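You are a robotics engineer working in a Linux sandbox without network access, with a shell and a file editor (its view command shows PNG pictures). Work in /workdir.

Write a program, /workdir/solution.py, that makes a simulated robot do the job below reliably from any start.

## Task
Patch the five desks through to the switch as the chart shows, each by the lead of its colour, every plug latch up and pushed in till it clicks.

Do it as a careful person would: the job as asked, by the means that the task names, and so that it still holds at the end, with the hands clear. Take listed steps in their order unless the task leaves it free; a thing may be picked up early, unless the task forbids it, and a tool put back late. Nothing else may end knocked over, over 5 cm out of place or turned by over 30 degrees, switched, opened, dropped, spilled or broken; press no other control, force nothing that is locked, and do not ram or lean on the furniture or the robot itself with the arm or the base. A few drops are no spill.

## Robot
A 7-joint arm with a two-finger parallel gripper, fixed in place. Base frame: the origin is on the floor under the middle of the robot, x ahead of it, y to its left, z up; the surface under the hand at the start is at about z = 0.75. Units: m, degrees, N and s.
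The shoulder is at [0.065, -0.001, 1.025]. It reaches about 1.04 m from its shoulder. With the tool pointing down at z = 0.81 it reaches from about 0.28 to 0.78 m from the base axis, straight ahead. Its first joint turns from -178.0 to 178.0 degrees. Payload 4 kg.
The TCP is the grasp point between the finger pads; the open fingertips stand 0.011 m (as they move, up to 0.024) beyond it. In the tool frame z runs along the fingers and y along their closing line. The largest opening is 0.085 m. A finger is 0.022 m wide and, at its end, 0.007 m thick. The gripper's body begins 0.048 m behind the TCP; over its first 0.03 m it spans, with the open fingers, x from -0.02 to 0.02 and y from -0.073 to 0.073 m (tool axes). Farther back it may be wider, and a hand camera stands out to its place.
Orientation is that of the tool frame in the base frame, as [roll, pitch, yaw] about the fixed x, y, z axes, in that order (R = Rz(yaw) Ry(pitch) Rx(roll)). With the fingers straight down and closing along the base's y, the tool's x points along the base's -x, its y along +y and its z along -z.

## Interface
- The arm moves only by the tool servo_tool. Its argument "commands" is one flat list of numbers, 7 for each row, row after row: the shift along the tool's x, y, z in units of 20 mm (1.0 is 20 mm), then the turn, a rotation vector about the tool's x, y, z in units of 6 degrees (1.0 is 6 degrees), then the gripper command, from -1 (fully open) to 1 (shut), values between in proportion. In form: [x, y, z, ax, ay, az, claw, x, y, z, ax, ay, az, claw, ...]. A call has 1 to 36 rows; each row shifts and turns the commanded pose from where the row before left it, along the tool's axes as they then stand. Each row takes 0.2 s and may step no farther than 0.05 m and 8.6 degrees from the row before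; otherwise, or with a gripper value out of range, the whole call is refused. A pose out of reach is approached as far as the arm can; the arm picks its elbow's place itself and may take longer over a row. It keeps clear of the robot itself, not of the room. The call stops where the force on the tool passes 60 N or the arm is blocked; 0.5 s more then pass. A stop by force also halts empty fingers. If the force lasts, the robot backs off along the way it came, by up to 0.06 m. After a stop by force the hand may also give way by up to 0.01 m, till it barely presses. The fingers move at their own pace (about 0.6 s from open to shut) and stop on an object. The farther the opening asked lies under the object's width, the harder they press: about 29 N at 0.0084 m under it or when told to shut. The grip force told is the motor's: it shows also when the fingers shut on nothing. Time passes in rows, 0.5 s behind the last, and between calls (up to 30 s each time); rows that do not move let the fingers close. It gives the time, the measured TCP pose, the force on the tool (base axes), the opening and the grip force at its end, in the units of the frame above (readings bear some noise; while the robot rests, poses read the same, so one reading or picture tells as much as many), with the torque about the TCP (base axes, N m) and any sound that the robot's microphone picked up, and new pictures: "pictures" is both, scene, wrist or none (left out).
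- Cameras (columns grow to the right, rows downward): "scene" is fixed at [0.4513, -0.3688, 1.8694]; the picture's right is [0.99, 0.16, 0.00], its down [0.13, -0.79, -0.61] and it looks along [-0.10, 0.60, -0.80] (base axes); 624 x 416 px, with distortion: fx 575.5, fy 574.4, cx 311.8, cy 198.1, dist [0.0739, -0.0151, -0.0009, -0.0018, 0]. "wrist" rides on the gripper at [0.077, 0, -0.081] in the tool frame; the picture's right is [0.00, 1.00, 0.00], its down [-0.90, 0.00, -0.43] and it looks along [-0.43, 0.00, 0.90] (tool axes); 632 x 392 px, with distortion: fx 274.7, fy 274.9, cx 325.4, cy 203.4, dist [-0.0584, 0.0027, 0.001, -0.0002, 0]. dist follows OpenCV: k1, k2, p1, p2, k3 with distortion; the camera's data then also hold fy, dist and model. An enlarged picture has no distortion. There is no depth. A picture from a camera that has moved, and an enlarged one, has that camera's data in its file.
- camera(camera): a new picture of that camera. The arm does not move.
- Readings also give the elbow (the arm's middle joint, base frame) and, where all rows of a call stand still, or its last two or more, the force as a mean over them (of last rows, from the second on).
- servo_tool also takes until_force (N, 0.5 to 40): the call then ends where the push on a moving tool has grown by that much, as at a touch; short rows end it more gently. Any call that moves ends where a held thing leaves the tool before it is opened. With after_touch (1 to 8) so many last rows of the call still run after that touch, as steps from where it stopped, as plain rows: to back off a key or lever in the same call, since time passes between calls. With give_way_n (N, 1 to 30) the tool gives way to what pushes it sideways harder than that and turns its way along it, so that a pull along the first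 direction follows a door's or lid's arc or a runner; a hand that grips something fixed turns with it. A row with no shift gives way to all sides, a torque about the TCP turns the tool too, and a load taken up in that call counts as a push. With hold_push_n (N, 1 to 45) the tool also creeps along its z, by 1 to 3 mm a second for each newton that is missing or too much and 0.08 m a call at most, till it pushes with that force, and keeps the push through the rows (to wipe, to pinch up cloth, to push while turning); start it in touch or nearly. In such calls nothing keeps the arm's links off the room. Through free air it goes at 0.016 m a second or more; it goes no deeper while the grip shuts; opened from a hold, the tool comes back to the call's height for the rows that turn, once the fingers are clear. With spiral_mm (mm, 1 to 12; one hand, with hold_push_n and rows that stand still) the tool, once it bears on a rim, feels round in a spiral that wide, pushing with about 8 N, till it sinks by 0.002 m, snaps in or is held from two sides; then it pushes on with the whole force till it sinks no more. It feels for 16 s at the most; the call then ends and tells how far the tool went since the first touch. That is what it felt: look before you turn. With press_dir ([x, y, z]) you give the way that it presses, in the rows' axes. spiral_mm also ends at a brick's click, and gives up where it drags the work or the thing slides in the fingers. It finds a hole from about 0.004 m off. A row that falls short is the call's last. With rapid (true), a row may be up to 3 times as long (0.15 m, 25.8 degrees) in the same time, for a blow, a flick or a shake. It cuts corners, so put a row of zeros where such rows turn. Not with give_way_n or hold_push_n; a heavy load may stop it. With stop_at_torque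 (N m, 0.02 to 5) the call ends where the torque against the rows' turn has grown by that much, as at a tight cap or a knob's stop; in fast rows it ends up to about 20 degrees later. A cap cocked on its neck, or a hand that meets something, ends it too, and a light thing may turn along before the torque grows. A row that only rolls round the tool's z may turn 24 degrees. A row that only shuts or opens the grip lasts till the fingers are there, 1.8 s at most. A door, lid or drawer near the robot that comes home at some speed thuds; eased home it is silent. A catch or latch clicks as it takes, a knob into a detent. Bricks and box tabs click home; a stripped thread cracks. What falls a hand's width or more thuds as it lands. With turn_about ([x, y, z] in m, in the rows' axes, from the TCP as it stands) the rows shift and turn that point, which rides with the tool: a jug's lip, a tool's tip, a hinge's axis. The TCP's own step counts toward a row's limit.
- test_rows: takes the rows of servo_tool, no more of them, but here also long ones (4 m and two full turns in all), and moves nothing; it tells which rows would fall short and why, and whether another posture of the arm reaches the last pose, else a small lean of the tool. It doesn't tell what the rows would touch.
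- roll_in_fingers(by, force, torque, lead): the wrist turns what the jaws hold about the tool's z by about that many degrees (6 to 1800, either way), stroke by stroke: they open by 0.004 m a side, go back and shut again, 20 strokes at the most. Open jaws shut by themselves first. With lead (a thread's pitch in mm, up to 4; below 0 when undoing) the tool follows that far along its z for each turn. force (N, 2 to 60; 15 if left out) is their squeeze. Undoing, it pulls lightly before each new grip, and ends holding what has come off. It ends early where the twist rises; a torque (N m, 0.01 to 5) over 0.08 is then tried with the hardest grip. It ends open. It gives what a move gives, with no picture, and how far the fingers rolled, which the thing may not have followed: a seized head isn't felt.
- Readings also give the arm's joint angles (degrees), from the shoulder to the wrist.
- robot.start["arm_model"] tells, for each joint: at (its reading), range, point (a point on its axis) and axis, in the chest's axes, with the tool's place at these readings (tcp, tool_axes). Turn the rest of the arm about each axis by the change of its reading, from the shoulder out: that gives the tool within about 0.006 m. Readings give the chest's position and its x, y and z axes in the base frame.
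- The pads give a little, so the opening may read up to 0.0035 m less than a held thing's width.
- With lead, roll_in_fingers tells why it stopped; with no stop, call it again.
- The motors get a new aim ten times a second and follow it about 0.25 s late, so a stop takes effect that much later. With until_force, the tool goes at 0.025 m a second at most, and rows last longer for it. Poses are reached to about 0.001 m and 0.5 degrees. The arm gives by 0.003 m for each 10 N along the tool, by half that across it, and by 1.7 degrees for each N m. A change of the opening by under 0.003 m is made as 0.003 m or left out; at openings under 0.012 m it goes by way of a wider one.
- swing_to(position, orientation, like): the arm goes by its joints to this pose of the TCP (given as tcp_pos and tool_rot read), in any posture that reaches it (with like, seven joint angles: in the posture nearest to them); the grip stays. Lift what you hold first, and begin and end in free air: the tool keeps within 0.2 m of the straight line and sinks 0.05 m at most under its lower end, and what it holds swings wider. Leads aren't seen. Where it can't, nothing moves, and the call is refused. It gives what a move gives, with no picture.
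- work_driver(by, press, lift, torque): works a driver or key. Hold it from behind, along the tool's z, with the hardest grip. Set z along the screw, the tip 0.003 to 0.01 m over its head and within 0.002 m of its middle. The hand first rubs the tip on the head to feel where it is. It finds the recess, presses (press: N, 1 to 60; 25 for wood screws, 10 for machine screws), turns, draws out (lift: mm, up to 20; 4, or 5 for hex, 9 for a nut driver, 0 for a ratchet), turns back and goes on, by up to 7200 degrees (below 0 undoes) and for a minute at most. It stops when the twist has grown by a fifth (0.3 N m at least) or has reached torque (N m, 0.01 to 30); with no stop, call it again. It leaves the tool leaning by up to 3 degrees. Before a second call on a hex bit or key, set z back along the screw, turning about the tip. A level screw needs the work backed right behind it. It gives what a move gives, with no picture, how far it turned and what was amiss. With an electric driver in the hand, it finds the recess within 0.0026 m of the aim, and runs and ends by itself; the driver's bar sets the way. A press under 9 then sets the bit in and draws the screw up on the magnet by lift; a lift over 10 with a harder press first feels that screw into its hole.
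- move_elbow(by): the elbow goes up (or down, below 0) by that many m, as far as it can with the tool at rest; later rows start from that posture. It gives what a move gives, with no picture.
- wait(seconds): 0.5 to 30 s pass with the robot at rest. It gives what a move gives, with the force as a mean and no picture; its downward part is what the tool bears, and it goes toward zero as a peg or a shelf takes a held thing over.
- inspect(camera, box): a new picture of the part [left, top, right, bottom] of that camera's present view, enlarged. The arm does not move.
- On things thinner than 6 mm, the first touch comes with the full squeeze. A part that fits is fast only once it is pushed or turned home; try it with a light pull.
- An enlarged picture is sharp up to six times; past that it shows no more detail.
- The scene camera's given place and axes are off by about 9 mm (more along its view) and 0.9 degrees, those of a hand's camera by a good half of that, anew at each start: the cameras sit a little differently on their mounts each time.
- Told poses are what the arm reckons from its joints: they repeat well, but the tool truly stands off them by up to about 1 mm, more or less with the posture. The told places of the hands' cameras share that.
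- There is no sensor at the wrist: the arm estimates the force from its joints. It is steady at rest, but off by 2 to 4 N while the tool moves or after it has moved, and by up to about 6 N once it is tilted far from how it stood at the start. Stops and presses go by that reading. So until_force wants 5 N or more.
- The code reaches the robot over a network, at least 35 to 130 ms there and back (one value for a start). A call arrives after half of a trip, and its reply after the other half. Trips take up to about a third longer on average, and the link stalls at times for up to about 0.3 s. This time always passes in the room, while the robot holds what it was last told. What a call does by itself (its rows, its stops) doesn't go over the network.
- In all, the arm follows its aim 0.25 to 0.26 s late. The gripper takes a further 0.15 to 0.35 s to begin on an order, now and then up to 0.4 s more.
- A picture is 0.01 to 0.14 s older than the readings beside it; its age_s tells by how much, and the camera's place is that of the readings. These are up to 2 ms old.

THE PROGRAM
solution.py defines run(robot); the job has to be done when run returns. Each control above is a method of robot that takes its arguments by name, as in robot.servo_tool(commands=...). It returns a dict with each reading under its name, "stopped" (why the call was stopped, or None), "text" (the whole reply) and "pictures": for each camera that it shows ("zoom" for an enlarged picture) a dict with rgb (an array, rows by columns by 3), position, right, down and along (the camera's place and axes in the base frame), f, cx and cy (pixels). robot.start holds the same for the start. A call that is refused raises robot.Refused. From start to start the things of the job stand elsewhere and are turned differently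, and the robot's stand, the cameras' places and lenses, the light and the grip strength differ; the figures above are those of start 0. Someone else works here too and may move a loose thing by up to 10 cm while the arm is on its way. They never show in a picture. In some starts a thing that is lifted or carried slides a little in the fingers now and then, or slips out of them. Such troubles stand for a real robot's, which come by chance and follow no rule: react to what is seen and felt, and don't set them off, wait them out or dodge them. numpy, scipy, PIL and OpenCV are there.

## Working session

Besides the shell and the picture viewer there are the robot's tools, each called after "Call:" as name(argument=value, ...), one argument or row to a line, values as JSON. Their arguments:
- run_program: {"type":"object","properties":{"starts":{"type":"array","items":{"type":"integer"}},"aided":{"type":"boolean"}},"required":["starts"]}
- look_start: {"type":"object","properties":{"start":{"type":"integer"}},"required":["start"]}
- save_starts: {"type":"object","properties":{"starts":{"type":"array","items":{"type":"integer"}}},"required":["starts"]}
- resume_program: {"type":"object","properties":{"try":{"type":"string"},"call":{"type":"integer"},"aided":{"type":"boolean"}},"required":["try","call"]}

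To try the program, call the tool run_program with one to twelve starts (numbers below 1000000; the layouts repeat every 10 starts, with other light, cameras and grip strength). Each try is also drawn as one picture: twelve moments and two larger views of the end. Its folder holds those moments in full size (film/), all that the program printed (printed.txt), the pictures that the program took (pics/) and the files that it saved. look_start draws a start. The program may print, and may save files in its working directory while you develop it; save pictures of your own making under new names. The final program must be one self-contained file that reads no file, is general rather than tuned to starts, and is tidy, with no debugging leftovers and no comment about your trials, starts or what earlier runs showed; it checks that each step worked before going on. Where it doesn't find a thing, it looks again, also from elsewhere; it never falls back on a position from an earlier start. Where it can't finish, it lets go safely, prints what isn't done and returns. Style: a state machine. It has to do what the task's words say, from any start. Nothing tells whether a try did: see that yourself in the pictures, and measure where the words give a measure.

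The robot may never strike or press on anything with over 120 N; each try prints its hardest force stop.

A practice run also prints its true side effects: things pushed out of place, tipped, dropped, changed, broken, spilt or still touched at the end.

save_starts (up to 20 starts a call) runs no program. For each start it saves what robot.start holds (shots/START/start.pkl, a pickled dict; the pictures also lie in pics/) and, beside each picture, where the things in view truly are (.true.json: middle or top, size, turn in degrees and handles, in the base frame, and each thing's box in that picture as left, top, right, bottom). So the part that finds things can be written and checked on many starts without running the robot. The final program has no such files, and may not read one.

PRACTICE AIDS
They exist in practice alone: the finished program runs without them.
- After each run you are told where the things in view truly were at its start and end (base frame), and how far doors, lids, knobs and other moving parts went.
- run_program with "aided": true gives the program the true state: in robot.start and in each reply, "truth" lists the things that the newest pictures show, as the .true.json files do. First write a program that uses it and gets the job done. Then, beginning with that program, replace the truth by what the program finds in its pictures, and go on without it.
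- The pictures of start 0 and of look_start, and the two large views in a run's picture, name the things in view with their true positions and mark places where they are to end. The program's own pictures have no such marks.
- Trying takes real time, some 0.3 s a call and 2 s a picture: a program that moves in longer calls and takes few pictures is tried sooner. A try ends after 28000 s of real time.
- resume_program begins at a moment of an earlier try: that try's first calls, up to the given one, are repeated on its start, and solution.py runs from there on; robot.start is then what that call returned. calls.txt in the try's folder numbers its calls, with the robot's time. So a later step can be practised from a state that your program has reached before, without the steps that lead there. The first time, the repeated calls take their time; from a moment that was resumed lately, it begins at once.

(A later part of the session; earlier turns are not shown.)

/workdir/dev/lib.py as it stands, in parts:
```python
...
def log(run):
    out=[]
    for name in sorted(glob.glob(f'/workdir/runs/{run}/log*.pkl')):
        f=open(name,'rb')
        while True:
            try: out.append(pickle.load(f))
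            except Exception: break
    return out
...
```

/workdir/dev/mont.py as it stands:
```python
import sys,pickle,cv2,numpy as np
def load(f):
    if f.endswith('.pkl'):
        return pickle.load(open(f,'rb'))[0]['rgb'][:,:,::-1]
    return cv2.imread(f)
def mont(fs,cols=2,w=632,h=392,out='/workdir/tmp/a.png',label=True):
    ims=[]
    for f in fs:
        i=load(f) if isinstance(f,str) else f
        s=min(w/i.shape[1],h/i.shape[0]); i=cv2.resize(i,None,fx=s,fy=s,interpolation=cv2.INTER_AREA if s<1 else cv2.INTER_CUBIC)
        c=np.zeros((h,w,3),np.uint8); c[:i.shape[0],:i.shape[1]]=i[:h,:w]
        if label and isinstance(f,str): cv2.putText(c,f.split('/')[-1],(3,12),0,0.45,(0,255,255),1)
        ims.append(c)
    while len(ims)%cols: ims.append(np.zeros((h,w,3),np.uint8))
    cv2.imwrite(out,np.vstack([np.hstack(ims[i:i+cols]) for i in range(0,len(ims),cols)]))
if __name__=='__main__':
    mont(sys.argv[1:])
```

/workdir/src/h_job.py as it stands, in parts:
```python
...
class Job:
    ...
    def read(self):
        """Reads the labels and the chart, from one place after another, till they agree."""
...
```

```bash
cd /workdir && cat src/c_cam.py && sed -n 1,60p src/d_box.py && cat dev/hook.py dev/trace.py dev/x1.py dev/lib.py dev/brief.py dev/ev.py dev/mk.py dev/ov.py dev/ov2.py dev/calls.py; ls runs
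```

```text
class View:
    """An undistorted picture with its camera; `mount` corrects the camera's told place."""

    def __init__(self, picture, mount):
        self.picture = picture
        self.rgb = np.asarray(picture["rgb"], np.float32)
        told = np.column_stack([picture["right"], picture["down"], picture["along"]])
        self.told = np.array(picture["position"], float), told
        self.f, self.centre = picture["f"], np.array([picture["cx"], picture["cy"]])
        self.remount(mount)

    def remount(self, mount):
        pos, axes = self.told
        self.pos, self.axes = pos + axes @ mount[:3], axes @ Rotation.from_rotvec(mount[3:]).as_matrix()

    def project(self, points):
        local = (np.asarray(points) - self.pos) @ self.axes
        return self.centre + self.f * local[..., :2] / np.maximum(local[..., 2:], 1e-3)

    def shows(self, points, margin=0):
        pixels = self.project(points)
        return ((pixels >= margin) & (pixels <= np.array(self.rgb.shape[1::-1]) - 1 - margin)).all(-1)

    def rays(self, pixels):
        flat = (np.asarray(pixels, float) - self.centre) / self.f
        return np.concatenate([flat, np.ones_like(flat[..., :1])], -1) @ self.axes.T

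    def on_level(self, pixels, z):
        rays = self.rays(pixels)
        return self.pos + rays * (z - self.pos[2]) / np.minimum(rays[..., 2:], -1e-3)

    def sample(self, points, image=None):
        """The picture's values at a grid of points; zero where they lie outside it."""
        pixels = self.project(points).astype(np.float32)
        return cv2.remap(self.rgb if image is None else image, pixels[..., 0], pixels[..., 1], cv2.INTER_LINEAR)


def grid(origin, across, xs, down, ys):
    return origin + np.asarray(xs)[None, :, None] * across + np.asarray(ys)[:, None, None] * down


class Eye:
    """The wrist camera."""

    def __init__(self, robot, arm):
        self.robot, self.arm = robot, arm
        self.mount = np.zeros(6)
        first = robot.start["pictures"]["wrist"]
        told = View(first, self.mount)
        self.offset, self.turn = arm.axes.T @ (told.pos - arm.pos), arm.axes.T @ told.axes
        self.f, self.centre, self.k1 = told.f, told.centre, first.get("dist", [0])[0]
        self.size = np.array(told.rgb.shape[1::-1])

    def shoot(self, points=None, margin=6):
        """A picture, enlarged to just hold the points."""
        corner, span = np.zeros(2), self.size
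        if points is not None:
            pos, axes = self.arm.pos + self.arm.axes @ self.offset, self.arm.axes @ self.turn
            local = (np.reshape(points, (-1, 3)) - pos) @ axes - self.mount[:3]
            local = local @ Rotation.from_rotvec(self.mount[3:]).as_matrix()
            flat = np.clip(local[:, :2] / np.maximum(local[:, 2:], 1e-3), -1.4, 1.4)
            pixels = self.centre + self.f * flat * (1 + self.k1 * (flat ** 2).sum(1, keepdims=True))
            low, high = pixels.min(0) - margin, pixels.max(0) + margin
            span = self.size * np.clip(((high - low) / self.size).max(), 1 / 6, 1)
            corner = np.clip((low + high - span) / 2, 0, self.size - span)
        reply = self.robot.inspect(camera="wrist", box=[int(v) for v in (*corner, *(corner + span))])
        return View(reply["pictures"]["zoom"], self.mount)

    def face(self, point, heading, lean, distance, slant=15.0):
        """Stands the camera `distance` from the point, seeing it `slant` degrees ahead of the fingers' line."""
        sight = tool_axes(heading, lean + slant)[:, 2]
        return self.arm.travel(point - sight * distance - tool_axes(heading, lean) @ self.offset, heading, lean)


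def edge_between(profiles, steps):
    """Where each profile falls most steeply."""
    fall = -np.diff(profiles, axis=-1)
    weight = np.clip(fall - 0.4 * fall.max(-1, keepdims=True), 0, None) ** 2 + 1e-12
    return (weight * (steps[1:] + steps[:-1]) / 2).sum(-1) / weight.sum(-1)


def sharpen_quad(grey, quad):
    """Moves the sides of a bright quadrilateral onto its edges, finer than a pixel."""
    along, steps, sides = np.linspace(0.18, 0.82, 15), np.linspace(-2.5, 2.5, 21), []
    for a, b in zip(quad, np.roll(quad, -1, 0)):
        out = unit([b[1] - a[1], a[0] - b[0]])
        out *= np.sign(out @ (a - quad.mean(0)))
        at = grid(a, out, steps, b - a, along)
        shift = edge_between(ndimage.map_coordinates(grey, [at[..., 1], at[..., 0]], order=1, mode="nearest"), steps)
        slope, first = np.polyfit(along, shift, 1)
        sides.append(np.cross([*(a + first * out), 1], [*(b + (first + slope) * out), 1]))
    corners = np.cross(np.roll(sides, 1, 0), sides)
    return corners[:, :2] / corners[:, 2:]


def bright_quads(view):
    """Bright four-sided patches on a darker ground, such as labels and jack frames."""
    grey = cv2.GaussianBlur(view.rgb.mean(2), (0, 0), 0.7)
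    found = []
    for level in np.geomspace(16, 220, 20):
        outlines, tree = cv2.findContours((grey > level).astype(np.uint8), cv2.RETR_CCOMP, cv2.CHAIN_APPROX_SIMPLE)
        for k, outline in enumerate(outlines):
            area = cv2.contourArea(outline)
            if tree[0][k][3] >= 0 or not 80 < area < 30000:
                continue
            hull = cv2.convexHull(outline)
            if len(hull) < 4 or area < 0.8 * cv2.contourArea(hull):
                continue
            quad = cv2.approxPolyN(hull, 4).reshape(-1, 2).astype(np.float32)
            if len(quad) != 4 or cv2.contourArea(hull) < 0.88 * cv2.contourArea(quad):
                continue
            if quad.min() < 3 or (quad.max(0) > np.array(grey.shape[::-1]) - 4).any():
                continue
            if np.linalg.norm(quad - np.roll(quad, 1, 0), axis=1).min() < 5:
                continue
            if not any(np.abs(quad[:, None] - old).max(2).min(1).max() < 3 for old in found):
                found.append(sharpen_quad(grey, sharpen_quad(grey, quad.astype(float))))
    return found


@dataclass(eq=False)
class Box:
    """A row of jacks.  `foot` is the middle of its front's lower edge; plugs go in along `heading`."""
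    foot: np.ndarray
    heading: float
    names: list = field(default_factory=list)

    @property
    def axes(self):
        return level_axes(self.heading)

    def port(self, index, height=JACK_HEIGHT, back=0.0):
        return self.foot + self.axes @ [back, ((PORTS - 1) / 2 - index) * PITCH, height]



# ---------------------------------------------------------------- development only
import pickle, time
class Spy:
    def __init__(s, robot):
        s._r = robot; s.start = robot.start; s.Refused = robot.Refused; s.n = 0; s.truth = robot.start.get('truth'); s.last = robot.start; s.tag=''; s.part = 0; s.log = open('log00.pkl', 'wb')
    def __getattr__(s, name):
        def call(**k):
            rep = getattr(s._r, name)(**k); s.n += 1
            if 'tcp_pos' in rep: s.last = rep
            if rep.get('pictures') and 'truth' in rep: s.truth = rep['truth']
            if s.log.tell() > 25e6: s.part += 1; s.log = open(f'log{s.part:02d}.pkl', 'wb')
            pickle.dump((s.n, name, k, s.tag, {a: b for a, b in rep.items() if a != 'text'}), s.log); s.log.flush()
            if rep['stopped'] and 'as much as was asked' not in rep['stopped']: print(f'   [{s.n}] STOP', rep['stopped'][:110])
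            if rep.get('heard') and rep['heard'] != 'snap': print(f'   [{s.n}] heard', rep['heard'], rep.get('contact_force'))
            return rep
        return call
np.set_printoptions(precision=4, suppress=True, linewidth=200)
def _fmt(x):
    if isinstance(x, Plug):
        r = Rotation.from_matrix(x.axes).as_euler('ZYX', degrees=True)
        return f'P{x.lead}({x.pos[0]:.4f},{x.pos[1]:.4f},{x.pos[2]:.4f} y{r[0]:.1f} p{r[1]:.1f} r{r[2]:.1f} s{x.score:.2f})'
    if isinstance(x, Grasp): return f'G(gap{x.gap*1e3:.0f} roll{np.degrees(np.arcsin(x.axes[2,1])):.0f} run{x.run_up*1e3:.0f})'
    if isinstance(x, tuple): return ' '.join(_fmt(y) for y in x)
    if isinstance(x, np.ndarray): return str(np.round(x, 1 if np.abs(x).max() > 0.9 else 4))
    if isinstance(x, (float, np.floating)): return f'{x:.4f}'
    return str(x).replace('\n', '')
class Dev(Job):
    def say(s, *w): print('   ', f'[{s.robot.n}]', *[_fmt(x) for x in w])
    def step(s, state):
        s.robot.tag = state.name
        pickle.dump((s.robot.n, state.name, {k: (dict(v.__dict__) if isinstance(v, Plug) else v) for k, v in s.__dict__.items() if k in ('plug', 'held', 'jack')},
                     [(k.lead, s.boxes.index(k.box), k.index, k.filled, k is getattr(s, 'socket', None)) for k in s.sockets]), s.states); s.states.flush()
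        new = Job.step(s, state)
        if state is State.CHOOSE and new not in (State.CHECK, State.CHOOSE): print(f'[{s.robot.n}] t={s.robot.last["time_s"]:.0f}', new.name, s.socket.name, _fmt(s.plug))
        if state is State.READ and new is State.CHOOSE:
            pickle.dump((s.eye.mount, [(b.foot, b.heading) for b in s.boxes], s.palette.white, s.palette.hues), open('cal.pkl', 'wb'))
        if state in (State.INSPECT, State.ALIGN) and s.robot.truth:
            ref = s.plug if state is State.INSPECT else s.in_hand()
            c = [t for t in s.robot.truth if 'plug' in t['name'] and t['name'].split()[0] == colour_name(s.palette.hues[ref.lead])]
            if c:
                t = min(c, key=lambda t: np.linalg.norm(t['centre'] - ref.pos))
                print('        truth-est', np.round((t['centre'] - ref.at(3.9e-3)) @ ref.axes * 1e3, 1), 'yaw', round(wrap(t['yaw'] + 90 - ref.heading), 1), 'tilt', t['tilt'], 'q', np.round(s.arm.joints).astype(int))
        if new.value != state.value + 1 and state not in (State.CHOOSE, State.TOW) and not (state is State.RELEASE and s.socket.filled): print(f'    [{s.robot.n}] {state.name} -> {new.name}')
        return new
def run(robot):
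    j = Dev(Spy(robot)); j.states = open('states.pkl', 'wb'); j.run(); print('time', j.robot.last['time_s'], 'calls', j.robot.n)
import os,re
START=int(re.search(r'start(\d+)',os.getcwd())[1]) if re.search(r'start(\d+)',os.getcwd()) else 0
class X(Dev):
    def scene(s):
        v=View(s.robot.start['pictures']['scene'],np.zeros(6))
        px=v.project([s.spot(a,l,u) for a in(0.05,-0.36) for l in(-0.42,0.42) for u in(0,0.15)])
        lo,hi=np.clip(px.min(0),0,[623,415]),np.clip(px.max(0),0,[623,415])
        s.robot.inspect(camera='scene',box=[int(v) for v in(*lo,*hi)])
    def carry(s):
        arm,box=s.arm,s.socket.box
        first=[k for k in s.sockets if k.filled and k.lead==s.socket.lead]
        if not first: return Job.carry(s)
        V=START//10%4
        A=first[0].seat().at(TAIL);ahead,left,_=box.axes.T
        side=np.sign((box.port(s.socket.index)-A)@left)
        P=lambda lat,front,up: A+left*side*lat*MM-ahead*front*MM+UP*up*MM
        h0=arm.heading;h1=box.heading+side*45
        az=bearing(arm.pos-SHOULDER);turn=wrap(h1-az)-wrap(h0-az)
        span=abs((box.port(s.socket.index)-A)@left)/MM
        arm.rise_to(s.table+HOVER,step=0.015)
        if V==0: path=[(np.append(arm.aim[:2],s.table+0.3),0),(P(span,100,270),1)]
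        elif V==1: path=[(np.append(arm.aim[:2],s.table+0.25),0),(P(100,150,380),0.5),(P(span+70,90,90),1)]
        elif V==2: path=[(np.append(arm.aim[:2],s.table+0.25),0),(P(60,170,440),0.5),(P(290,140,380),0.8),(P(440,90,220),1),(P(490,70,90),1)]
        else: path=[(P(490,70,90),1)]
        for p,f in path:
            ok=arm.travel(p,h0+turn*f,step=0.025,spin=6);s.say('via',ok,arm.force@box.axes,(arm.pos-A)@box.axes/MM);s.scene()
        r=Job.carry(s);s.scene();return r
    def choose(s):
        if sum(k.filled for k in s.sockets)>=6 or s.rounds>8:
            s.overview();return State.DONE
        return Job.choose(s)
def run(robot):
    j = X(Spy(robot)); j.states = open('states.pkl', 'wb'); print('START',START,os.getcwd()); j.run(); print('time', j.robot.last['time_s'], 'calls', j.robot.n)
import glob,pickle,sys,time,json
sys.path.insert(0,'/workdir/dev')
from mont import mont
for f in sorted(glob.glob('/workdir/src/*.py')): exec(compile(open(f).read(),f,'exec'))
def log(run):
    out=[]
    for name in sorted(glob.glob(f'/workdir/runs/{run}/log*.pkl')):
        f=open(name,'rb')
        while True:
            try: out.append(pickle.load(f))
            except Exception: break
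    return out
def pics(run):
    L=log(run);out=[];last=None
    for n,name,k,tag,rep in L:
        if 'tcp_pos' in rep:last=rep
        for c,p in (rep.get('pictures') or {}).items(): out.append(dict(n=n,tag=tag,pic=p,rep=last,truth=rep.get('truth')))
    return out
def cal(run):
    d=pickle.load(open(f'/workdir/runs/{run}/cal.pkl','rb'));return d[0],[Box(*x) for x in d[1]]
def bgr(a): return np.clip(a,0,255).astype(np.uint8)[:,:,::-1].copy()
COL=[(0,200,230),(200,80,20),(30,30,200),(60,160,40),(0,120,255)]
def draw_plan(pl,plugs=()):
    im=np.full(pl.leads.shape+(3,),200,np.uint8);im[pl.leads==HIDDEN]=60
    for k in range(5):im[pl.leads==k]=COL[k]
    for p in plugs:
        q=pl.cells([p.at(x,y) for x,y in((-BOOT[0],-BOOT[1]),(BOOT[0],-BOOT[1]),(NOSE[0],0),(BOOT[0],BOOT[1]),(-BOOT[0],BOOT[1]))])
        cv2.polylines(im,[q.round().astype(np.int32)],True,(0,0,0))
    im=np.ascontiguousarray(im.transpose(1,0,2)[::-1,::-1])
    return im
def draw_plug(im,v,p,col=(0,255,255)):
    for s in BOOT_SHAPES+[block(np.zeros(3),np.eye(3),[BOOT[0],-NOSE[1],NOSE[2]],NOSE)]:
        h=cv2.convexHull(v.project(p.pos+s@p.axes.T).astype(np.float32))
        cv2.polylines(im,[(h*16).astype(np.int32)],True,col,1,cv2.LINE_AA,4)
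    return im
def cal(run):
    d=pickle.load(open(f'/workdir/runs/{run}/cal.pkl','rb'));return d[0],[Box(*x) for x in d[1]],(Palette(d[2],d[3]) if len(d)>2 else None)
def tagged(im,t):
    im=im.copy();cv2.putText(im,str(t),(4,22),0,0.8,(0,0,0),4);cv2.putText(im,str(t),(4,22),0,0.8,(0,255,255),2);return im
def states(run):
    out=[];f=open(f'/workdir/runs/{run}/states.pkl','rb')
    while True:
        try: out.append(pickle.load(f))
        except Exception: return out
def rot(rep): return Rotation.from_euler('xyz',rep['tool_rot'],degrees=True).as_matrix()
np.set_printoptions(precision=2,suppress=True,linewidth=200)
def plans(run,cell=MM):
    """the overviews of a run as Plans"""
    P=pics(run);m,B,pal=cal(run);S=states(run);out=[];mid=(B[0].foot+B[1].foot)/2
    for i,p in enumerate(P):
        if p['tag'] in('CHOOSE','RETIRE','CHECK') and p['pic']['f']<300:
            st=[s for s in S if s[0]<p['n']][-1]
            socks=[Socket(l,B[b],k,'',f) for l,b,k,f,_ in st[3]]
            vs=[View(q['pic'],m) for q in P[i-2:i+1]]
            yield p,socks,Plan(vs,pal,B,[s.seat() for s in socks if s.filled],mid-B[0].axes[:,0]*0.15,B[0].axes,(0.24,0.46),cell)
def load_ov(name):
    d=pickle.load(open(f'/workdir/tmp/ov/{name}.pkl','rb'));B=[Box(*b) for b in d['B']];pal=Palette(*d['pal'])
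    socks=[Socket(l,B[b],k,'',f) for l,b,k,f,_ in d['socks']];vs=[View(p,d['m']) for p in d['pics']];mid=(B[0].foot+B[1].foot)/2
    pl=Plan(vs,pal,B,[s.seat() for s in socks if s.filled],mid-B[0].axes[:,0]*0.15,B[0].axes,(0.24,0.5),MM)
    T={k:[t for t in d['truth'] or [] if t['name']==colour_name(pal.hues[k])+' plug' and t['centre'][2]<0.777] for k in range(5)}
    return pl,socks,T,vs
def top(vs,B,half=0.45):
    mid=(B[0].foot+B[1].foot)/2;A=B[0].axes
    g=grid(mid+UP*0.007,-A[:,1],np.arange(-half,half,0.001),-A[:,0],np.arange(-0.04,0.36,0.001));im=np.zeros(g.shape,np.float32)
    for v in vs[::-1]:
        ok=v.shows(g);im[ok]=v.sample(g)[ok]
    return bgr(im*1.2),lambda p:np.stack([half*1e3-(np.asarray(p)-mid)@A[:,1]*1e3,40-(np.asarray(p)-mid)@A[:,0]*1e3],-1)
def mark(im,px,p,col=(255,0,255)):
    cv2.polylines(im,[px([p.at(x,y) for x,y in((-BOOT[0],-BOOT[1]),(BOOT[0],-BOOT[1]),(NOSE[0],0),(BOOT[0],BOOT[1]),(-BOOT[0],BOOT[1]))]).round().astype(np.int32)],True,col)
    if p.cable is not None and len(p.cable): cv2.polylines(im,[px(p.cable).round().astype(np.int32)],False,(255,255,255))
import sys,re
for r in sys.argv[1:]:
    print('=====',r); line=''
    for l in open(f'/workdir/runs/{r}/printed.txt'):
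        l=l.rstrip(); m=re.match(r'\[(\d+)\] t=(\d+) (\w+) (\w+) lead in (\w+) P\d\((.*?),(.*?),.*? y(\S+) .* s(\S+)\)',l)
        if m:
            if line: print(line)
            line=f'{m[1]} {m[3][:3]} {m[4][:3]}>{m[5]} ({float(m[6]):.3f},{float(m[7]):.3f}) {float(m[8]):.0f} s{m[9]}';continue
        s=re.sub(r'^\s*\[\d+\] ','',l).strip()
        if s.startswith('near'):
            m=re.search(r's(\S+)\) notch (\S+) covered (\w+) (.*)',s); line+=f' |n{m[1]} k{float(m[2])*1e3:.1f}{" cov" if m[3]=="True" else ""} {m[4].replace("gap","").replace("roll","r").replace("run","u")}'
        elif s.startswith('truth-est'):
            m=re.match(r'truth-est \[(.*?)\] yaw (\S+) tilt (\S+)',s); v=[float(x) for x in m[1].split()]
            if max(map(abs,v))>1.7 or abs(float(m[2]))>2: line+=f' ERR{v} y{m[2]} t{m[3]}'
        elif s.startswith('touched'):
            w=s.split(); line+=f' h{float(w[1])*1e3:.0f}'+(f' g{float(w[3])*1e3:.1f}' if len(w)>3 else '')
        elif s.startswith('shut'): line+=f' g{float(s.split()[1])*1e3:.1f}'
        elif s.startswith('carried'):
            v=[float(x) for x in re.search(r'\[(.*?)\]',s)[1].split()]
            if max(map(abs,v))>4.5: line+=f' F{v}'
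        elif s.startswith('align'):
            m=re.search(r' p(\S+) r\S+ s(\S+)\) \[(.*?)\] (\w+) (\[.*?\]|\w+) (\S+)',s); v=[round(float(x),1) for x in m[3].split()]
            line+=f' |a{m[2]} p{m[1]} x{v[0]} z{v[2]} k{float(m[6])*1e3:.1f}'+(' NONOSE' if m[4]=='False' else '')+(' NOJACK' if m[5]=='False' else '')
        elif s.startswith('met'): line+=f' m{float(s.split()[1])*1e3:.0f}'
        elif s.startswith('pressed'): line+=f' P{s.split()[1]}'+('!' if 'snap' in s else '')
        elif s.startswith('home'): pass
        elif s.startswith('seat'):
            m=re.search(r's(\S+)\) \[\s*(\S+)',s); line+=f' S{float(m[2]):.1f}'+(f'(s{m[1]})' if float(m[1])<0.7 else '')
        elif s.startswith('tow'): line+=' tow'+(' None' if 'None' in s else re.sub(r'\s+',' ',s[3:]).replace(' 0.7748',''))
        elif s.startswith('chart') or s.startswith('File') or s.startswith('~') or s.startswith('^'): pass
        elif '->' in s: line+=' >'+s.split('-> ')[1][:6]
        else: line+=' ['+s[:90]+']'
    print(line)
exec(open('/workdir/dev/lib.py').read())
import os
from multiprocessing import Pool
def one(name):
    pl,socks,T,vs=load_ov(name);bad=[];n=0;ims=[]
    for k in {s.lead for s in socks if not s.filled}:
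        L=pl.loose_plugs(k);errs=[]
        for p in L:
            n+=1
            if not T[k]: continue
            t=min(T[k],key=lambda t:np.linalg.norm(t['centre']-p.pos));d=np.linalg.norm((t['centre']-p.at(0.0039))[:2])
            y=min(abs(wrap(t['yaw']+90-p.heading)),abs(wrap(t['yaw']-90-p.heading)) if 'start11' in name else 999)
            if d>(0.01 if p.score else 0.025) or y>(20 if p.score else 45): errs.append(f'{k}:s{p.score:.2f} d{d*1e3:.0f} y{y:.0f}')
        if len(L)<len(T[k]): errs.append(f'{k}:missing')
        if errs:
            im,px=top(vs,pl.boxes)
            for p in L: mark(im,px,p)
            ims.append(tagged(im,name[2:].replace('start','')+' '+str(k)));bad+=errs
    return name,n,bad,ims
names=sorted(os.path.basename(f)[:-4] for pat in sys.argv[2:] for f in glob.glob(f'/workdir/tmp/ov/{pat}.pkl'))
R=Pool(2).map(one,names);ims=[i for r in R for i in r[3]]
for r in R:
    if r[2]: print(r[0],r[2])
print(len(R),sum(r[1] for r in R),sum(len(r[2]) for r in R))
a=int(sys.argv[1]);pickle.dump(ims,open('/workdir/tmp/ev.pkl','wb'))
if ims: mont(ims[a:a+12],3,640,285)
# caches the overviews of runs (views, seated, truth) in tmp/ov/
exec(open('/workdir/dev/lib.py').read())
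import os
os.makedirs('/workdir/tmp/ov',exist_ok=True)
for run in sys.argv[1:]:
    P=pics(run);m,B,pal=cal(run);S=states(run)
    for i,p in enumerate(P):
        if p['tag']=='CHOOSE' and p['pic']['f']<300:
            st=[s for s in S if s[0]<p['n']][-1]
            j=i
            while P[j-1]['tag']=='CHOOSE' and P[j-1]['pic']['f']>=300 and P[j-1]['n']>st[0]: j-=1
            pickle.dump(dict(pics=[q['pic'] for q in P[j:i+1]],m=m,B=[(b.foot,b.heading) for b in B],pal=(pal.white,pal.hues),socks=st[3],truth=p['truth']),open(f'/workdir/tmp/ov/{run}_{p["n"]:03d}.pkl','wb'))
# montage of the overviews of a run (table plane rectified), or of given call numbers
exec(open('/workdir/dev/lib.py').read())
run=sys.argv[1];P=pics(run);m,B,pal=cal(run)
if len(sys.argv)>2 and sys.argv[2][0].isdigit():
    ns=[int(a) for a in sys.argv[2:]];sel=[p for p in P if p['n'] in ns];mont([tagged(bgr(p['pic']['rgb']),p['n']) for p in sel],min(3,len(sel)) if len(sel)!=4 else 2,*( (632,392) if len(sel) in(1,2,4) else (500,310)))
elif len(sys.argv)>2:
    sel=[p for p in P if p['tag']==sys.argv[2]];mont([tagged(bgr(p['pic']['rgb']),p['n']) for p in sel][:16],4,400,248)
else:
    sel=[p for p in P if p['tag'] in('CHOOSE','RETIRE','CHECK') and p['pic']['f']<300]
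    mid=(B[0].foot+B[1].foot)/2;A=B[0].axes
    g=grid(mid+UP*0.007,-A[:,1],np.arange(-0.4,0.4,0.001),-A[:,0],np.arange(-0.04,0.36,0.001))
    mont([tagged(bgr(View(p['pic'],m).sample(g)*1.2),p['n']) for p in sel][:18],3,560,280)
# rows = runs, columns = the overview after each finished lead (or the last ones)
exec(open('/workdir/dev/lib.py').read())
ims=[]
for run in sys.argv[1:]:
    P=pics(run);m,B,pal=cal(run);S=states(run)
    sel=[p for p in P if p['tag'] in('CHOOSE','RETIRE','CHECK') and p['pic']['f']<300]
    cnt=[sum(k[3] for k in [s for s in S if s[0]<p['n']][-1][3]) for p in sel]
    mid=(B[0].foot+B[1].foot)/2;A=B[0].axes
    g=grid(mid+UP*0.007,-A[:,1],np.arange(-0.42,0.42,0.001),-A[:,0],np.arange(-0.04,0.36,0.001))
    for c in (1,2,4,6):
        p=sel[cnt.index(c)] if c in cnt else sel[-1]
        ims.append(tagged(bgr(View(p['pic'],m).sample(g)*1.2),f"{run[9:]}:{p['n']}"))
mont(ims,4,480,229)
exec(open('/workdir/dev/lib.py').read())
L=log(sys.argv[1]);a,b=int(sys.argv[2]),int(sys.argv[3]);m,B,pal=cal(sys.argv[1]);A=B[0].axes;mid=(B[0].foot+B[1].foot)/2
for n,name,k,tag,r in L:
    if a<=n<=b and 'tcp_pos' in r:
        print(n,tag,name,len(k.get('commands',[]))//7,{x:(np.round(y,2).tolist()) for x,y in k.items() if x!='commands'},'t',r['time_s'],np.round((r['tcp_pos']-mid)@A*1e3,1),r['tool_rot'],'F',np.round(r['contact_force']@A,1),'T',r['torque'],'gap',r['finger_gap'],r['grip_force'],'q',r['joint angles'],r.get('heard') or '',(r['stopped'] or '')[:60])
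002_start0
003_start0
004_start0
005_start0
006_start0
007_start2
007_start4
007_start7
007_start9
008_start0
009_start0
009_start5
010_start2
011_start0
011_start2
012_start0
012_start1
012_start2
012_start9
013_start1
013_start11
013_start16
013_start19
013_start21
013_start26
013_start29
013_start31
013_start36
013_start39
013_start6
013_start9
```

```bash
cd /workdir && python3 dev/brief.py 013_start6 | cut -c1-400; python3 dev/calls.py 013_start6 17 45 | cut -c1-420; python3 -c "
import pickle
d=pickle.load(open('shots/6/start.pkl','rb'));print(d['arm_model'])"
```

```text
===== 013_start6
 [START 6 /workdir/runs/013_start6] [calibrated [24, 24] 0.1230]
25 INS yel>2 (0.489,0.353) 130 s0.83 |n0.79 k2.8 None >TOW tow [0.6173 0.1788 0.7745] 15 [0.6173 0.0288 0.7745] 112.7123
38 INS yel>2 (0.503,0.332) -66 s0.00 ERR[-34.7, -5.4, 0.0] y-168.3 t90 >TOW tow [0.4758 0.3002 0.7745] 6 [0.468 0.2407 0.7745] 145.8990
50 INS yel>2 (0.453,0.332) 125 s0.89 |n0.75 k0.8 G(22 r0 u0) h65 >CHOOSE
62 INS yel>2 (0.590,0.138) -49 s0.00 ERR[-242.4, 23.0, 0.0] y175.0 t90 >TOW tow [0.5673 0.1656 0.7745] 4 [0.5411 0.1958 0.7745] -48.0332
75 INS yel>2 (0.486,0.353) 135 s0.81 |n0.74 k2.8 None >TOW tow [0.6142 0.1832 0.7745] 15 [0.6011 0.0337 0.7745] 105.0090
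87 TOW yel>007 (0.455,0.327) 130 s0.88 tow [0.4759 0.2999 0.7745] 7 [0.4975 0.2334 0.7745] 111.5062 h4 g0.0
100 INS yel>007 (0.457,0.330) 120 s0.90 |n0.78 k2.3 G(22 r0 u0) h-1 g14.0 |a0.55 p-0.1 x0.4 z0.0 k1.1 m1 [spiral 0.0085] P17! S-0.1
127 INS yel>2 (0.458,0.412) 40 s0.96 |n0.77 k2.0 None >TOW tow [0.4323 0.3898 0.7745] 13 [0.3682 0.2767 0.7745] 56.6163 h-0 g6.8 [heard thud [0.9, 0.1, -0.8]]
145 INS yel>2 (0.448,0.334) -5 s0.97 |n0.79 k1.7 G(22 r-0 u0) h-1 g14.0 [via True [-0.3533 -0.2125 -0.1   ] [ -23.2 -304.6  269.5]] [via True [ 1.2 -0.2 -0.6] [ -99.3 -337.1  269.4]] |a0.61 p-0.6 x0.1 z-0.2 k1.1 m9 P17! S0.0
176 DON yel>2 (0.499,0.345) 44 s0.81 [time 284.7 calls 176]
17 READ servo_tool 11 {} t 41.7 [-165.1   -0.3  349.5] [179.9, 0.2, -134.8] F [ 0.3 -1.   0.8] T [-0.01, 0.22, 0.07] gap 0.0224 0.0 q [76.0, 13.7, 36.2, 83.1, 171.8, -85.7, 5.2]  
19 READ servo_tool 9 {} t 45.4 [-97.5  -0.8 324. ] [-179.8, 49.7, -134.7] F [0.5 0.8 1.2] T [-0.17, 0.35, 0.02] gap 0.0224 0.0 q [171.1, 8.6, 131.5, 127.7, 132.5, -11.7, 45.8]  
21 CHOOSE servo_tool 9 {} t 47.2 [-137.4   -0.4  339.5] [-179.7, 20.5, -135.1] F [ 1.1 -0.6  1. ] T [-0.23, 0.43, 0.04] gap 0.0224 0.2 q [128.7, 13.6, 96.3, 101.2, 160.6, -60.7, 16.9]  
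22 CHOOSE move_elbow 0 {'by': 0.3} t 48.3 [-137.4   -0.1  339.5] [-179.8, 20.6, -135.0] F [ 1.4 -0.6  0.6] T [-0.26, 0.33, 0.1] gap 0.0224 0.1 q [129.6, 9.3, 92.3, 101.3, 166.9, -58.9, 10.8]  
26 INSPECT servo_tool 14 {} t 51.3 [-137.4   -0.3  339.5] [-179.8, 20.6, -135.1] F [ 1.1 -0.4  0.7] T [-0.25, 0.31, 0.09] gap 0.0224 0.1 q [129.6, 9.4, 92.3, 101.3, 166.9, -58.9, 10.8]  
28 TOW servo_tool 10 {} t 56.3 [-338.8 -132.   193.2] [-176.6, 14.7, -108.7] F [ 1.8  0.2 -0.2] T [-0.3, 0.37, 0.18] gap 0.0224 0.1 q [149.7, 8.4, 154.2, 136.7, 156.1, -46.2, 91.4]  
29 TOW servo_tool 1 {} t 57.3 [-338.7 -132.1  193.3] [-176.6, 14.7, -108.7] F [ 1.8  0.1 -0.3] T [-0.29, 0.37, 0.19] gap 0.0172 0.1 q [149.7, 8.4, 154.1, 136.7, 156.1, -46.2, 91.3]  
30 TOW servo_tool 7 {} t 59.3 [-243.8 -272.8  147.4] [-176.7, 6.7, -78.6] F [-0.4  0.3  0.5] T [-0.2, -0.01, 0.12] gap 0.0172 0.1 q [171.3, -22.5, 169.6, 109.8, 175.6, -46.0, 103.4]  
31 TOW servo_tool 5 {} t 61.0 [-188.8 -297.4  101.1] [-176.2, 7.3, -78.6] F [0.8 0.6 2.4] T [-0.22, 0.11, 0.07] gap 0.0172 0.0 q [175.4, -32.9, 171.0, 102.5, 175.6, -42.3, 101.5]  
32 TOW servo_tool 14 {'until_force': 7} t 64.5 [-186.7 -296.2   49.4] [-175.9, 7.8, -78.6] F [ 0.8 -0.2  1.6] T [-0.08, 0.23, 0.09] gap 0.0172 0.1 q [174.7, -38.5, 169.9, 105.0, 176.4, -34.1, 101.6]  
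33 CHOOSE servo_tool 4 {} t 66.0 [-187.7 -297.6  148.4] [-176.0, 7.2, -78.6] F [ 0.6 -0.1  0. ] T [-0.05, 0.18, 0.04] gap 0.0172 0.1 q [175.4, -28.5, 171.1, 99.3, 175.4, -49.6, 100.9]  
34 CHOOSE servo_tool 12 {} t 66.8 [-188.9 -288.4  155.6] [-176.4, 7.5, -80.7] F [ 1.  -2.4  1.1] T [0.0, 0.53, 0.07] gap 0.0172 0.1 q [176.1, -27.2, 171.2, 99.8, 175.0, -50.4, 98.3]  
35 CHOOSE move_elbow 0 {'by': 0.3} t 67.8 [-188.9 -288.6  155.4] [-176.4, 7.6, -80.7] F [ 1.  -2.4  0.9] T [0.0, 0.53, 0.09] gap 0.0172 0.1 q [176.1, -27.3, 171.2, 99.8, 175.0, -50.5, 98.3]  
39 INSPECT servo_tool 19 {} t 70.6 [-176.6 -285.8  141.6] [-177.2, 9.2, -92.1] F [-0.2 -0.5  0.1] T [-0.01, 0.12, 0.1] gap 0.0172 0.1 q [175.4, -29.0, 169.1, 100.5, 175.2, -47.2, 86.1]  
41 TOW servo_tool 22 {} t 74.3 [-224.1 -291.6  121.4] [-173.4, -3.2, -7.1] F [ 1.6 -0.3  0.3] T [-0.16, 0.24, 0.19] gap 0.0172 0.0 q [175.0, -26.8, 173.1, 108.6, 175.5, -40.8, 175.3]  
42 TOW servo_tool 4 {} t 75.3 [-223.7 -274.6  120.2] [-172.8, -2.7, -11.0] F [ 1.2 -1.8  1.1] T [-0.01, 0.32, 0.03] gap 0.0172 0.1 q [176.5, -25.8, 173.3, 110.8, 174.5, -39.4, 170.8]  
43 TOW servo_tool 6 {} t 76.3 [-220.1 -255.8  108.3] [-171.8, -2.4, -11.0] F [ 0.4 -2.1  1.2] T [0.02, 0.34, 0.2] gap 0.0172 0.0 q [176.5, -26.4, 171.2, 113.3, 174.4, -36.2, 169.2]  
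44 TOW servo_tool 14 {'until_force': 7} t 80.4 [-216.7 -255.5   56.9] [-171.3, -2.5, -11.0] F [0.8 0.4 2.1] T [-0.19, 0.11, 0.01] gap 0.0172 0.1 q [175.6, -32.9, 169.6, 116.0, 175.3, -26.9, 169.1]  
45 CHOOSE servo_tool 4 {} t 82.5 [-221.5 -256.   150.3] [-171.8, -2.5, -11.0] F [0.6 0.1 1.2] T [-0.24, 0.14, 0.12] gap 0.0172 0.0 q [174.6, -21.8, 169.0, 110.5, 175.4, -43.5, 167.8]  
{'at': [49.69, 12.25, 0.18, 92.5, -0.04, 75.26, 130.52], 'range': [[-175.0, 175.0], [-126.0, 126.0], [-175.0, 175.0], [2.0, 145.0], [-175.0, 175.0], [-117.0, 117.0], [-175.0, 175.0]], 'point': [[0.06, 0.0, -0.1284], [0.0641, -0.0035, 0.0], [0.0978, 0.0264, 0.2056], [0.1219, 0.0646, 0.4112], [0.2479, 0.2221, 0.3581], [0.3143, 0.3001, 0.3311], [0.3141, 0.3002, 0.1637]], 'axis': [[0.0, 0.0, 1.0], [-0.7626, 0.6469, 0.0], [-0.1373, -0.1618, -0.9772], [-0.7606, 0.6492, -0.0007], [-0.6279, -0.7354, 0.2547], [-0.7605, 0.6493, 0.0], [0.0001, 0.0001, 1.0]], 'slides': [False, False, False, False, False, False, False], 'tcp': [0.3141, 0.3002, 0.0216], 'tool_axes': [[-1.0, -0.0005, 0.0001], [-0.0005, 1.0, -0.0001], [-0.0001, -0.0001, -1.0]]}
```

```bash
cd /workdir && python3 - <<'E'
exec(open('dev/lib.py').read())
L=log('013_start6')
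for n,name,k,tag,r in L:
    if n in(21,26,22): print(n,{a:b for a,b in r.items() if a not in('pictures','truth')})
E
sed -n 18,30p runs/013_start6/calls.txt | cut -c1-300; python3 dev/calls.py 013_start6 1 17 | cut -c1-330; cat dev/q.py; cat dev/lay.py; python3 dev/lay.py
```

```text
21 {'stopped': None, 'time_s': 47.2, 'tcp_pos': [0.3478, 0.3247, 1.0895], 'tool_rot': [-179.7, 20.5, -135.1], 'contact_force': [1.2, 0.4, 1.0], 'torque': [-0.23, 0.43, 0.04], 'finger_gap': 0.0224, 'grip_force': 0.2, 'joint angles': [128.7, 13.6, 96.3, 101.2, 160.6, -60.7, 16.9], 'elbow': [0.004, 0.0901, 1.432], 'out of reach, approached as far as the arm can': "row 5 (row 5: the arm would meet the robot's body; short by 0.009 m and 6.0 degrees)", "joints allow a turn about the tool's z of": [0.0, -170.0], 'chest position': [-0.0001, -0.0001, 1.0247], 'chest axes': [[1.0, 0.0, 0.0], [0.0, 1.0, 0.0], [0.0, 0.0, 1.0]]}
22 {'stopped': None, 'time_s': 48.3, 'tcp_pos': [0.3476, 0.3249, 1.0895], 'tool_rot': [-179.8, 20.6, -135.0], 'contact_force': [1.4, 0.6, 0.6], 'torque': [-0.26, 0.33, 0.1], 'finger_gap': 0.0224, 'grip_force': 0.1, 'joint angles': [129.6, 9.3, 92.3, 101.3, 166.9, -58.9, 10.8], 'elbow': [0.0218, 0.065, 1.4389], 'out of reach, approached as far as the arm can': 'row 1', 'chest position': [-0.0001, -0.0001, 1.0247], 'chest axes': [[1.0, 0.0, 0.0], [0.0, 1.0, 0.0], [0.0, 0.0, 1.0]]}
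26 {'stopped': None, 'time_s': 51.3, 'tcp_pos': [0.3477, 0.3248, 1.0895], 'tool_rot': [-179.8, 20.6, -135.1], 'contact_force': [1.1, 0.5, 0.7], 'torque': [-0.25, 0.31, 0.09], 'finger_gap': 0.0224, 'grip_force': 0.1, 'joint angles': [129.6, 9.4, 92.3, 101.3, 166.9, -58.9, 10.8], 'elbow': [0.0218, 0.065, 1.4389], 'out of reach, approached as far as the arm can': "row 1 (row 1: the arm would meet the robot's body; short by 0.023 m and 7.0 degrees)", "joints allow a turn about the tool's z of": [10.0, -170.0], 'chest position': [-0.0001, -0.0001, 1.0247], 'chest axes': [[1.0, 0.0, 0.0], [0.0, 1.0, 0.0], [0.0, 0.0, 1.0]]}
18 41.7 s inspect
19 45.4 s servo_tool
20 45.5 s inspect
21 47.2 s servo_tool
22 48.3 s move_elbow
23 48.4 s inspect
24 48.4 s inspect
25 48.5 s inspect
26 51.3 s servo_tool
27 51.4 s inspect
28 56.3 s servo_tool
29 57.3 s servo_tool
30 59.3 s servo_tool
1 SURVEY servo_tool 1 {} t 1.4 [-178.4    6.1  296.6] [-180.0, 0.0, 180.0] F [-0.4 -0.1 -0.4] T [0.0, -0.07, 0.03] gap 0.0224 0.0 q [49.7, 12.3, 0.2, 92.5, -0.1, 75.2, 130.5]  
2 SURVEY swing_to 0 {'position': [0.33, 0.32, 1.12], 'orientation': [180.0, 0.0, -129.69], 'like': [70.31, 25.0, 30.0, 85.0, 160.0, -75.0, 0.0]} t 15.1 [-148.8    9.3  369.9] [-180.0, -0.2, -129.7] F [ 0.4 -1.1  0.8] T [0.22, 0.16, 0.07] gap 0.0224 0.1 q [70.5, 15.7, 29.1, 76.0, 172.5, -90.4, 8.0]  
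3 SURVEY servo_tool 5 {} t 16.6 [-60.8 -30.8 331. ] [180.0, 15.1, -134.8] F [0.8 0.7 2. ] T [-0.28, 0.15, -0.08] gap 0.0224 0.1 q [66.0, 17.2, 30.3, 83.4, 168.7, -66.8, 10.2]  
5 CALIBRATE servo_tool 8 {} t 19.0 [-71.5 155.  211.3] [179.9, 25.1, -135.0] F [ 0.9 -0.8  1.2] T [-0.08, 0.28, 0.09] gap 0.0224 0.1 q [97.3, 23.0, 36.0, 104.3, 171.8, -33.2, -15.5]  
7 CALIBRATE servo_tool 14 {} t 22.7 [ -1.  174.2 237.2] [179.9, 0.2, -54.8] F [-1.2 -1.3  0.7] T [0.19, -0.05, 0.14] gap 0.0224 0.1 q [76.5, 45.2, 30.4, 52.9, 158.7, -86.4, 72.6]  
9 CALIBRATE servo_tool 22 {} t 28.0 [ -2.2 152.4 257.4] [-179.8, 5.4, 160.1] F [ 0.7 -0.7  0.4] T [-0.12, 0.12, -0.02] gap 0.0224 0.1 q [88.0, 49.9, 62.0, 53.9, 142.1, -92.8, -61.9]  
11 CALIBRATE servo_tool 11 {} t 31.1 [  -1.5 -169.7  237. ] [179.8, -0.1, 135.3] F [ 1.6 -1.   0.6] T [-0.14, 0.34, 0.09] gap 0.0224 0.1 q [55.5, 49.7, 62.1, 59.1, 137.4, -91.4, -50.8]  
13 CALIBRATE servo_tool 15 {} t 35.2 [ -82.  -150.8  204.3] [179.7, 30.3, -135.2] F [2.1 0.1 1.1] T [-0.26, 0.28, 0.09] gap 0.0224 0.0 q [43.1, 16.8, 23.6, 115.4, 136.8, -27.0, 58.2]  
15 CALIBRATE servo_tool 11 {} t 38.4 [  -1.  -152.7  257.1] [179.9, 5.0, -75.2] F [ 1.1 -0.2  1. ] T [-0.17, 0.31, 0.23] gap 0.0224 0.0 q [40.3, 39.6, 22.8, 58.4, 160.6, -84.0, 84.4]  
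17 READ servo_tool 11 {} t 41.7 [-165.1   -0.3  349.5] [179.9, 0.2, -134.8] F [ 0.3 -1.   0.8] T [-0.01, 0.22, 0.07] gap 0.0224 0.0 q [76.0, 13.7, 36.2, 83.1, 171.8, -85.7, 5.2]  
import sys; sys.path.insert(0,'/workdir/dev')
from base import *
from scipy import ndimage as ndi
def refine_quad(g,q,reach=2.5):
    lines=[]
    for i in range(4):
        a,b=q[i],q[(i+1)%4]; L=np.linalg.norm(b-a); d=(b-a)/L; n=np.array([d[1],-d[0]])
        if n@(a-q.mean(0))<0:n=-n
        t=np.linspace(0.18,0.82,15); s=np.arange(-reach,reach+.01,0.25)
        P=a+t[:,None,None]*(b-a)+s[None,:,None]*n
        v=ndi.map_coordinates(g,[P[...,1],P[...,0]],order=1,mode='nearest')
        dv=-np.diff(v,axis=1); dv=np.clip(dv-0.3*dv.max(1,keepdims=True),0,None)**2+1e-9
        o=(dv*(s[:-1]+.125)).sum(1)/dv.sum(1)
        k=np.polyfit(t,o,1)
        lines.append(np.cross(np.append(a+k[1]*n,1),np.append(b+(k[0]+k[1])*n,1)))
    out=np.array([np.cross(lines[i-1],lines[i]) for i in range(4)])
    return out[:,:2]/out[:,2:]
def quads(rgb,amin=60):
    g=cv2.GaussianBlur(rgb.astype(np.float32).mean(2),(0,0),0.7)
    out=[]
    for th in np.geomspace(28,200,14):
        cs,h=cv2.findContours((g>th).astype(np.uint8),cv2.RETR_CCOMP,cv2.CHAIN_APPROX_NONE)
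        for c,hh in zip(cs,h[0] if h is not None else []):
            if hh[3]>=0: continue
            A=cv2.contourArea(c)
            if A<amin or A>40000: continue
            hull=cv2.convexHull(c)
            if A<0.85*cv2.contourArea(hull) or len(hull)<4: continue
            q=cv2.approxPolyN(hull,4).reshape(-1,2).astype(float)
            if len(q)!=4 or cv2.contourArea(hull)<0.9*cv2.contourArea(q.astype(np.float32)): continue
            if q.min()<3 or q[:,0].max()>g.shape[1]-4 or q[:,1].max()>g.shape[0]-4: continue
            if any(np.linalg.norm(o.mean(0)-q.mean(0))<4 for o in out): continue
            q=refine_quad(g,refine_quad(g,q))
            out.append(q)
    return out
def centre(q):
    h=np.column_stack([q,np.ones(4)]);p=np.cross(np.cross(h[0],h[2]),np.cross(h[1],h[3]));return p[:2]/p[2]
def ray(c,uv):
    uv=np.atleast_2d(uv)
    return np.array(c['along'])+np.outer((uv[:,0]-c['cx'])/c['f'],c['right'])+np.outer((uv[:,1]-c['cy'])/c['f'],c['down'])
if __name__=='__main__':
    from mont import mont
    ims=[]
    for i in range(6):
      for b in 'ds':
        c,p,R=pickle.load(open(f'/workdir/runs/003_start0/v{i}{b}.pkl','rb'))
        im=c['rgb'][:,:,::-1].copy()
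        for q in quads(c['rgb']):
            cv2.polylines(im,[(q*16).astype(np.int32)],True,(0,0,255),1,cv2.LINE_AA,4)
        ims.append(im)
    mont(ims,3,480,300)
    for s in range(20):
        d=pickle.load(open(f'/workdir/shots/{s}/start.pkl','rb'));c=d['pictures']['wrist'];R=rot_of(d['tool_rot'])
        print(s,np.round(R.T@(c['position']-d['tcp_pos']),4),np.round(R.T@c['along'],3),np.round(R.T@c['right'],3),c['f'],c['cx'],c['cy'],c['dist'])
exec(open('/workdir/dev/lib.py').read())
ims=[]
for s in range(10):
    st=pickle.load(open(f'/workdir/shots/{s}/start.pkl','rb'))
    v=View(st['pictures']['scene'],np.zeros(6))
    T=json.load(open(f'/workdir/shots/{s}/pics/000_scene.true.json'))['things']
    pl=[t for t in T if 'plug' in t['name']]
    c=np.mean([t['centre'] for t in pl],0)
    h=bearing(c)
    A=level_axes(h)
    g=grid(c,-A[:,1],np.arange(-0.42,0.42,0.0015),-A[:,0],np.arange(-0.25,0.25,0.0015))
    ims.append(tagged(bgr(v.sample(g)*1.3),s))
mont(ims,3,560,334)
```

```bash
cd /workdir && python3 - <<'E'
exec(open('dev/lib.py').read())
import os
keys=Counter()
for run in sorted(os.listdir('runs')):
    if run<'011':continue
    L=log(run)
    o=[(n,tag,r['out of reach, approached as far as the arm can'][:100]) for n,name,k,tag,r in L if 'out of reach, approached as far as the arm can' in r]
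    for n,name,k,tag,r in L: keys.update(r.keys())
    q=np.array([r['joint angles'] for n,name,k,tag,r in L if 'tcp_pos' in r and n>3])
    print(run,len(o),q.min(0).round(),q.max(0).round())
    for x in o[:4]: print('    ',x)
print(keys)
for s in range(10):
    T=json.load(open(f'/workdir/shots/{s}/pics/000_scene.true.json'))['things']
    print(s,[(t['name'],np.round(t.get('centre',t.get('top')),3).tolist(),t.get('yaw')) for t in T if 'plug' not in t['name']])
E
```

```text
011_start0 0 [ -10.    9.  -82.   26. -166. -100.  -90.] [ 69.  72. -24. 118. -93. -15.  63.]Traceback (most recent call last):
  File "<stdin>", line 10, in <module>
    return umr_minimum(a, axis, None, out, keepdims, initial, where)
ValueError: zero-size array to reduction operation minimum which has no identity
```

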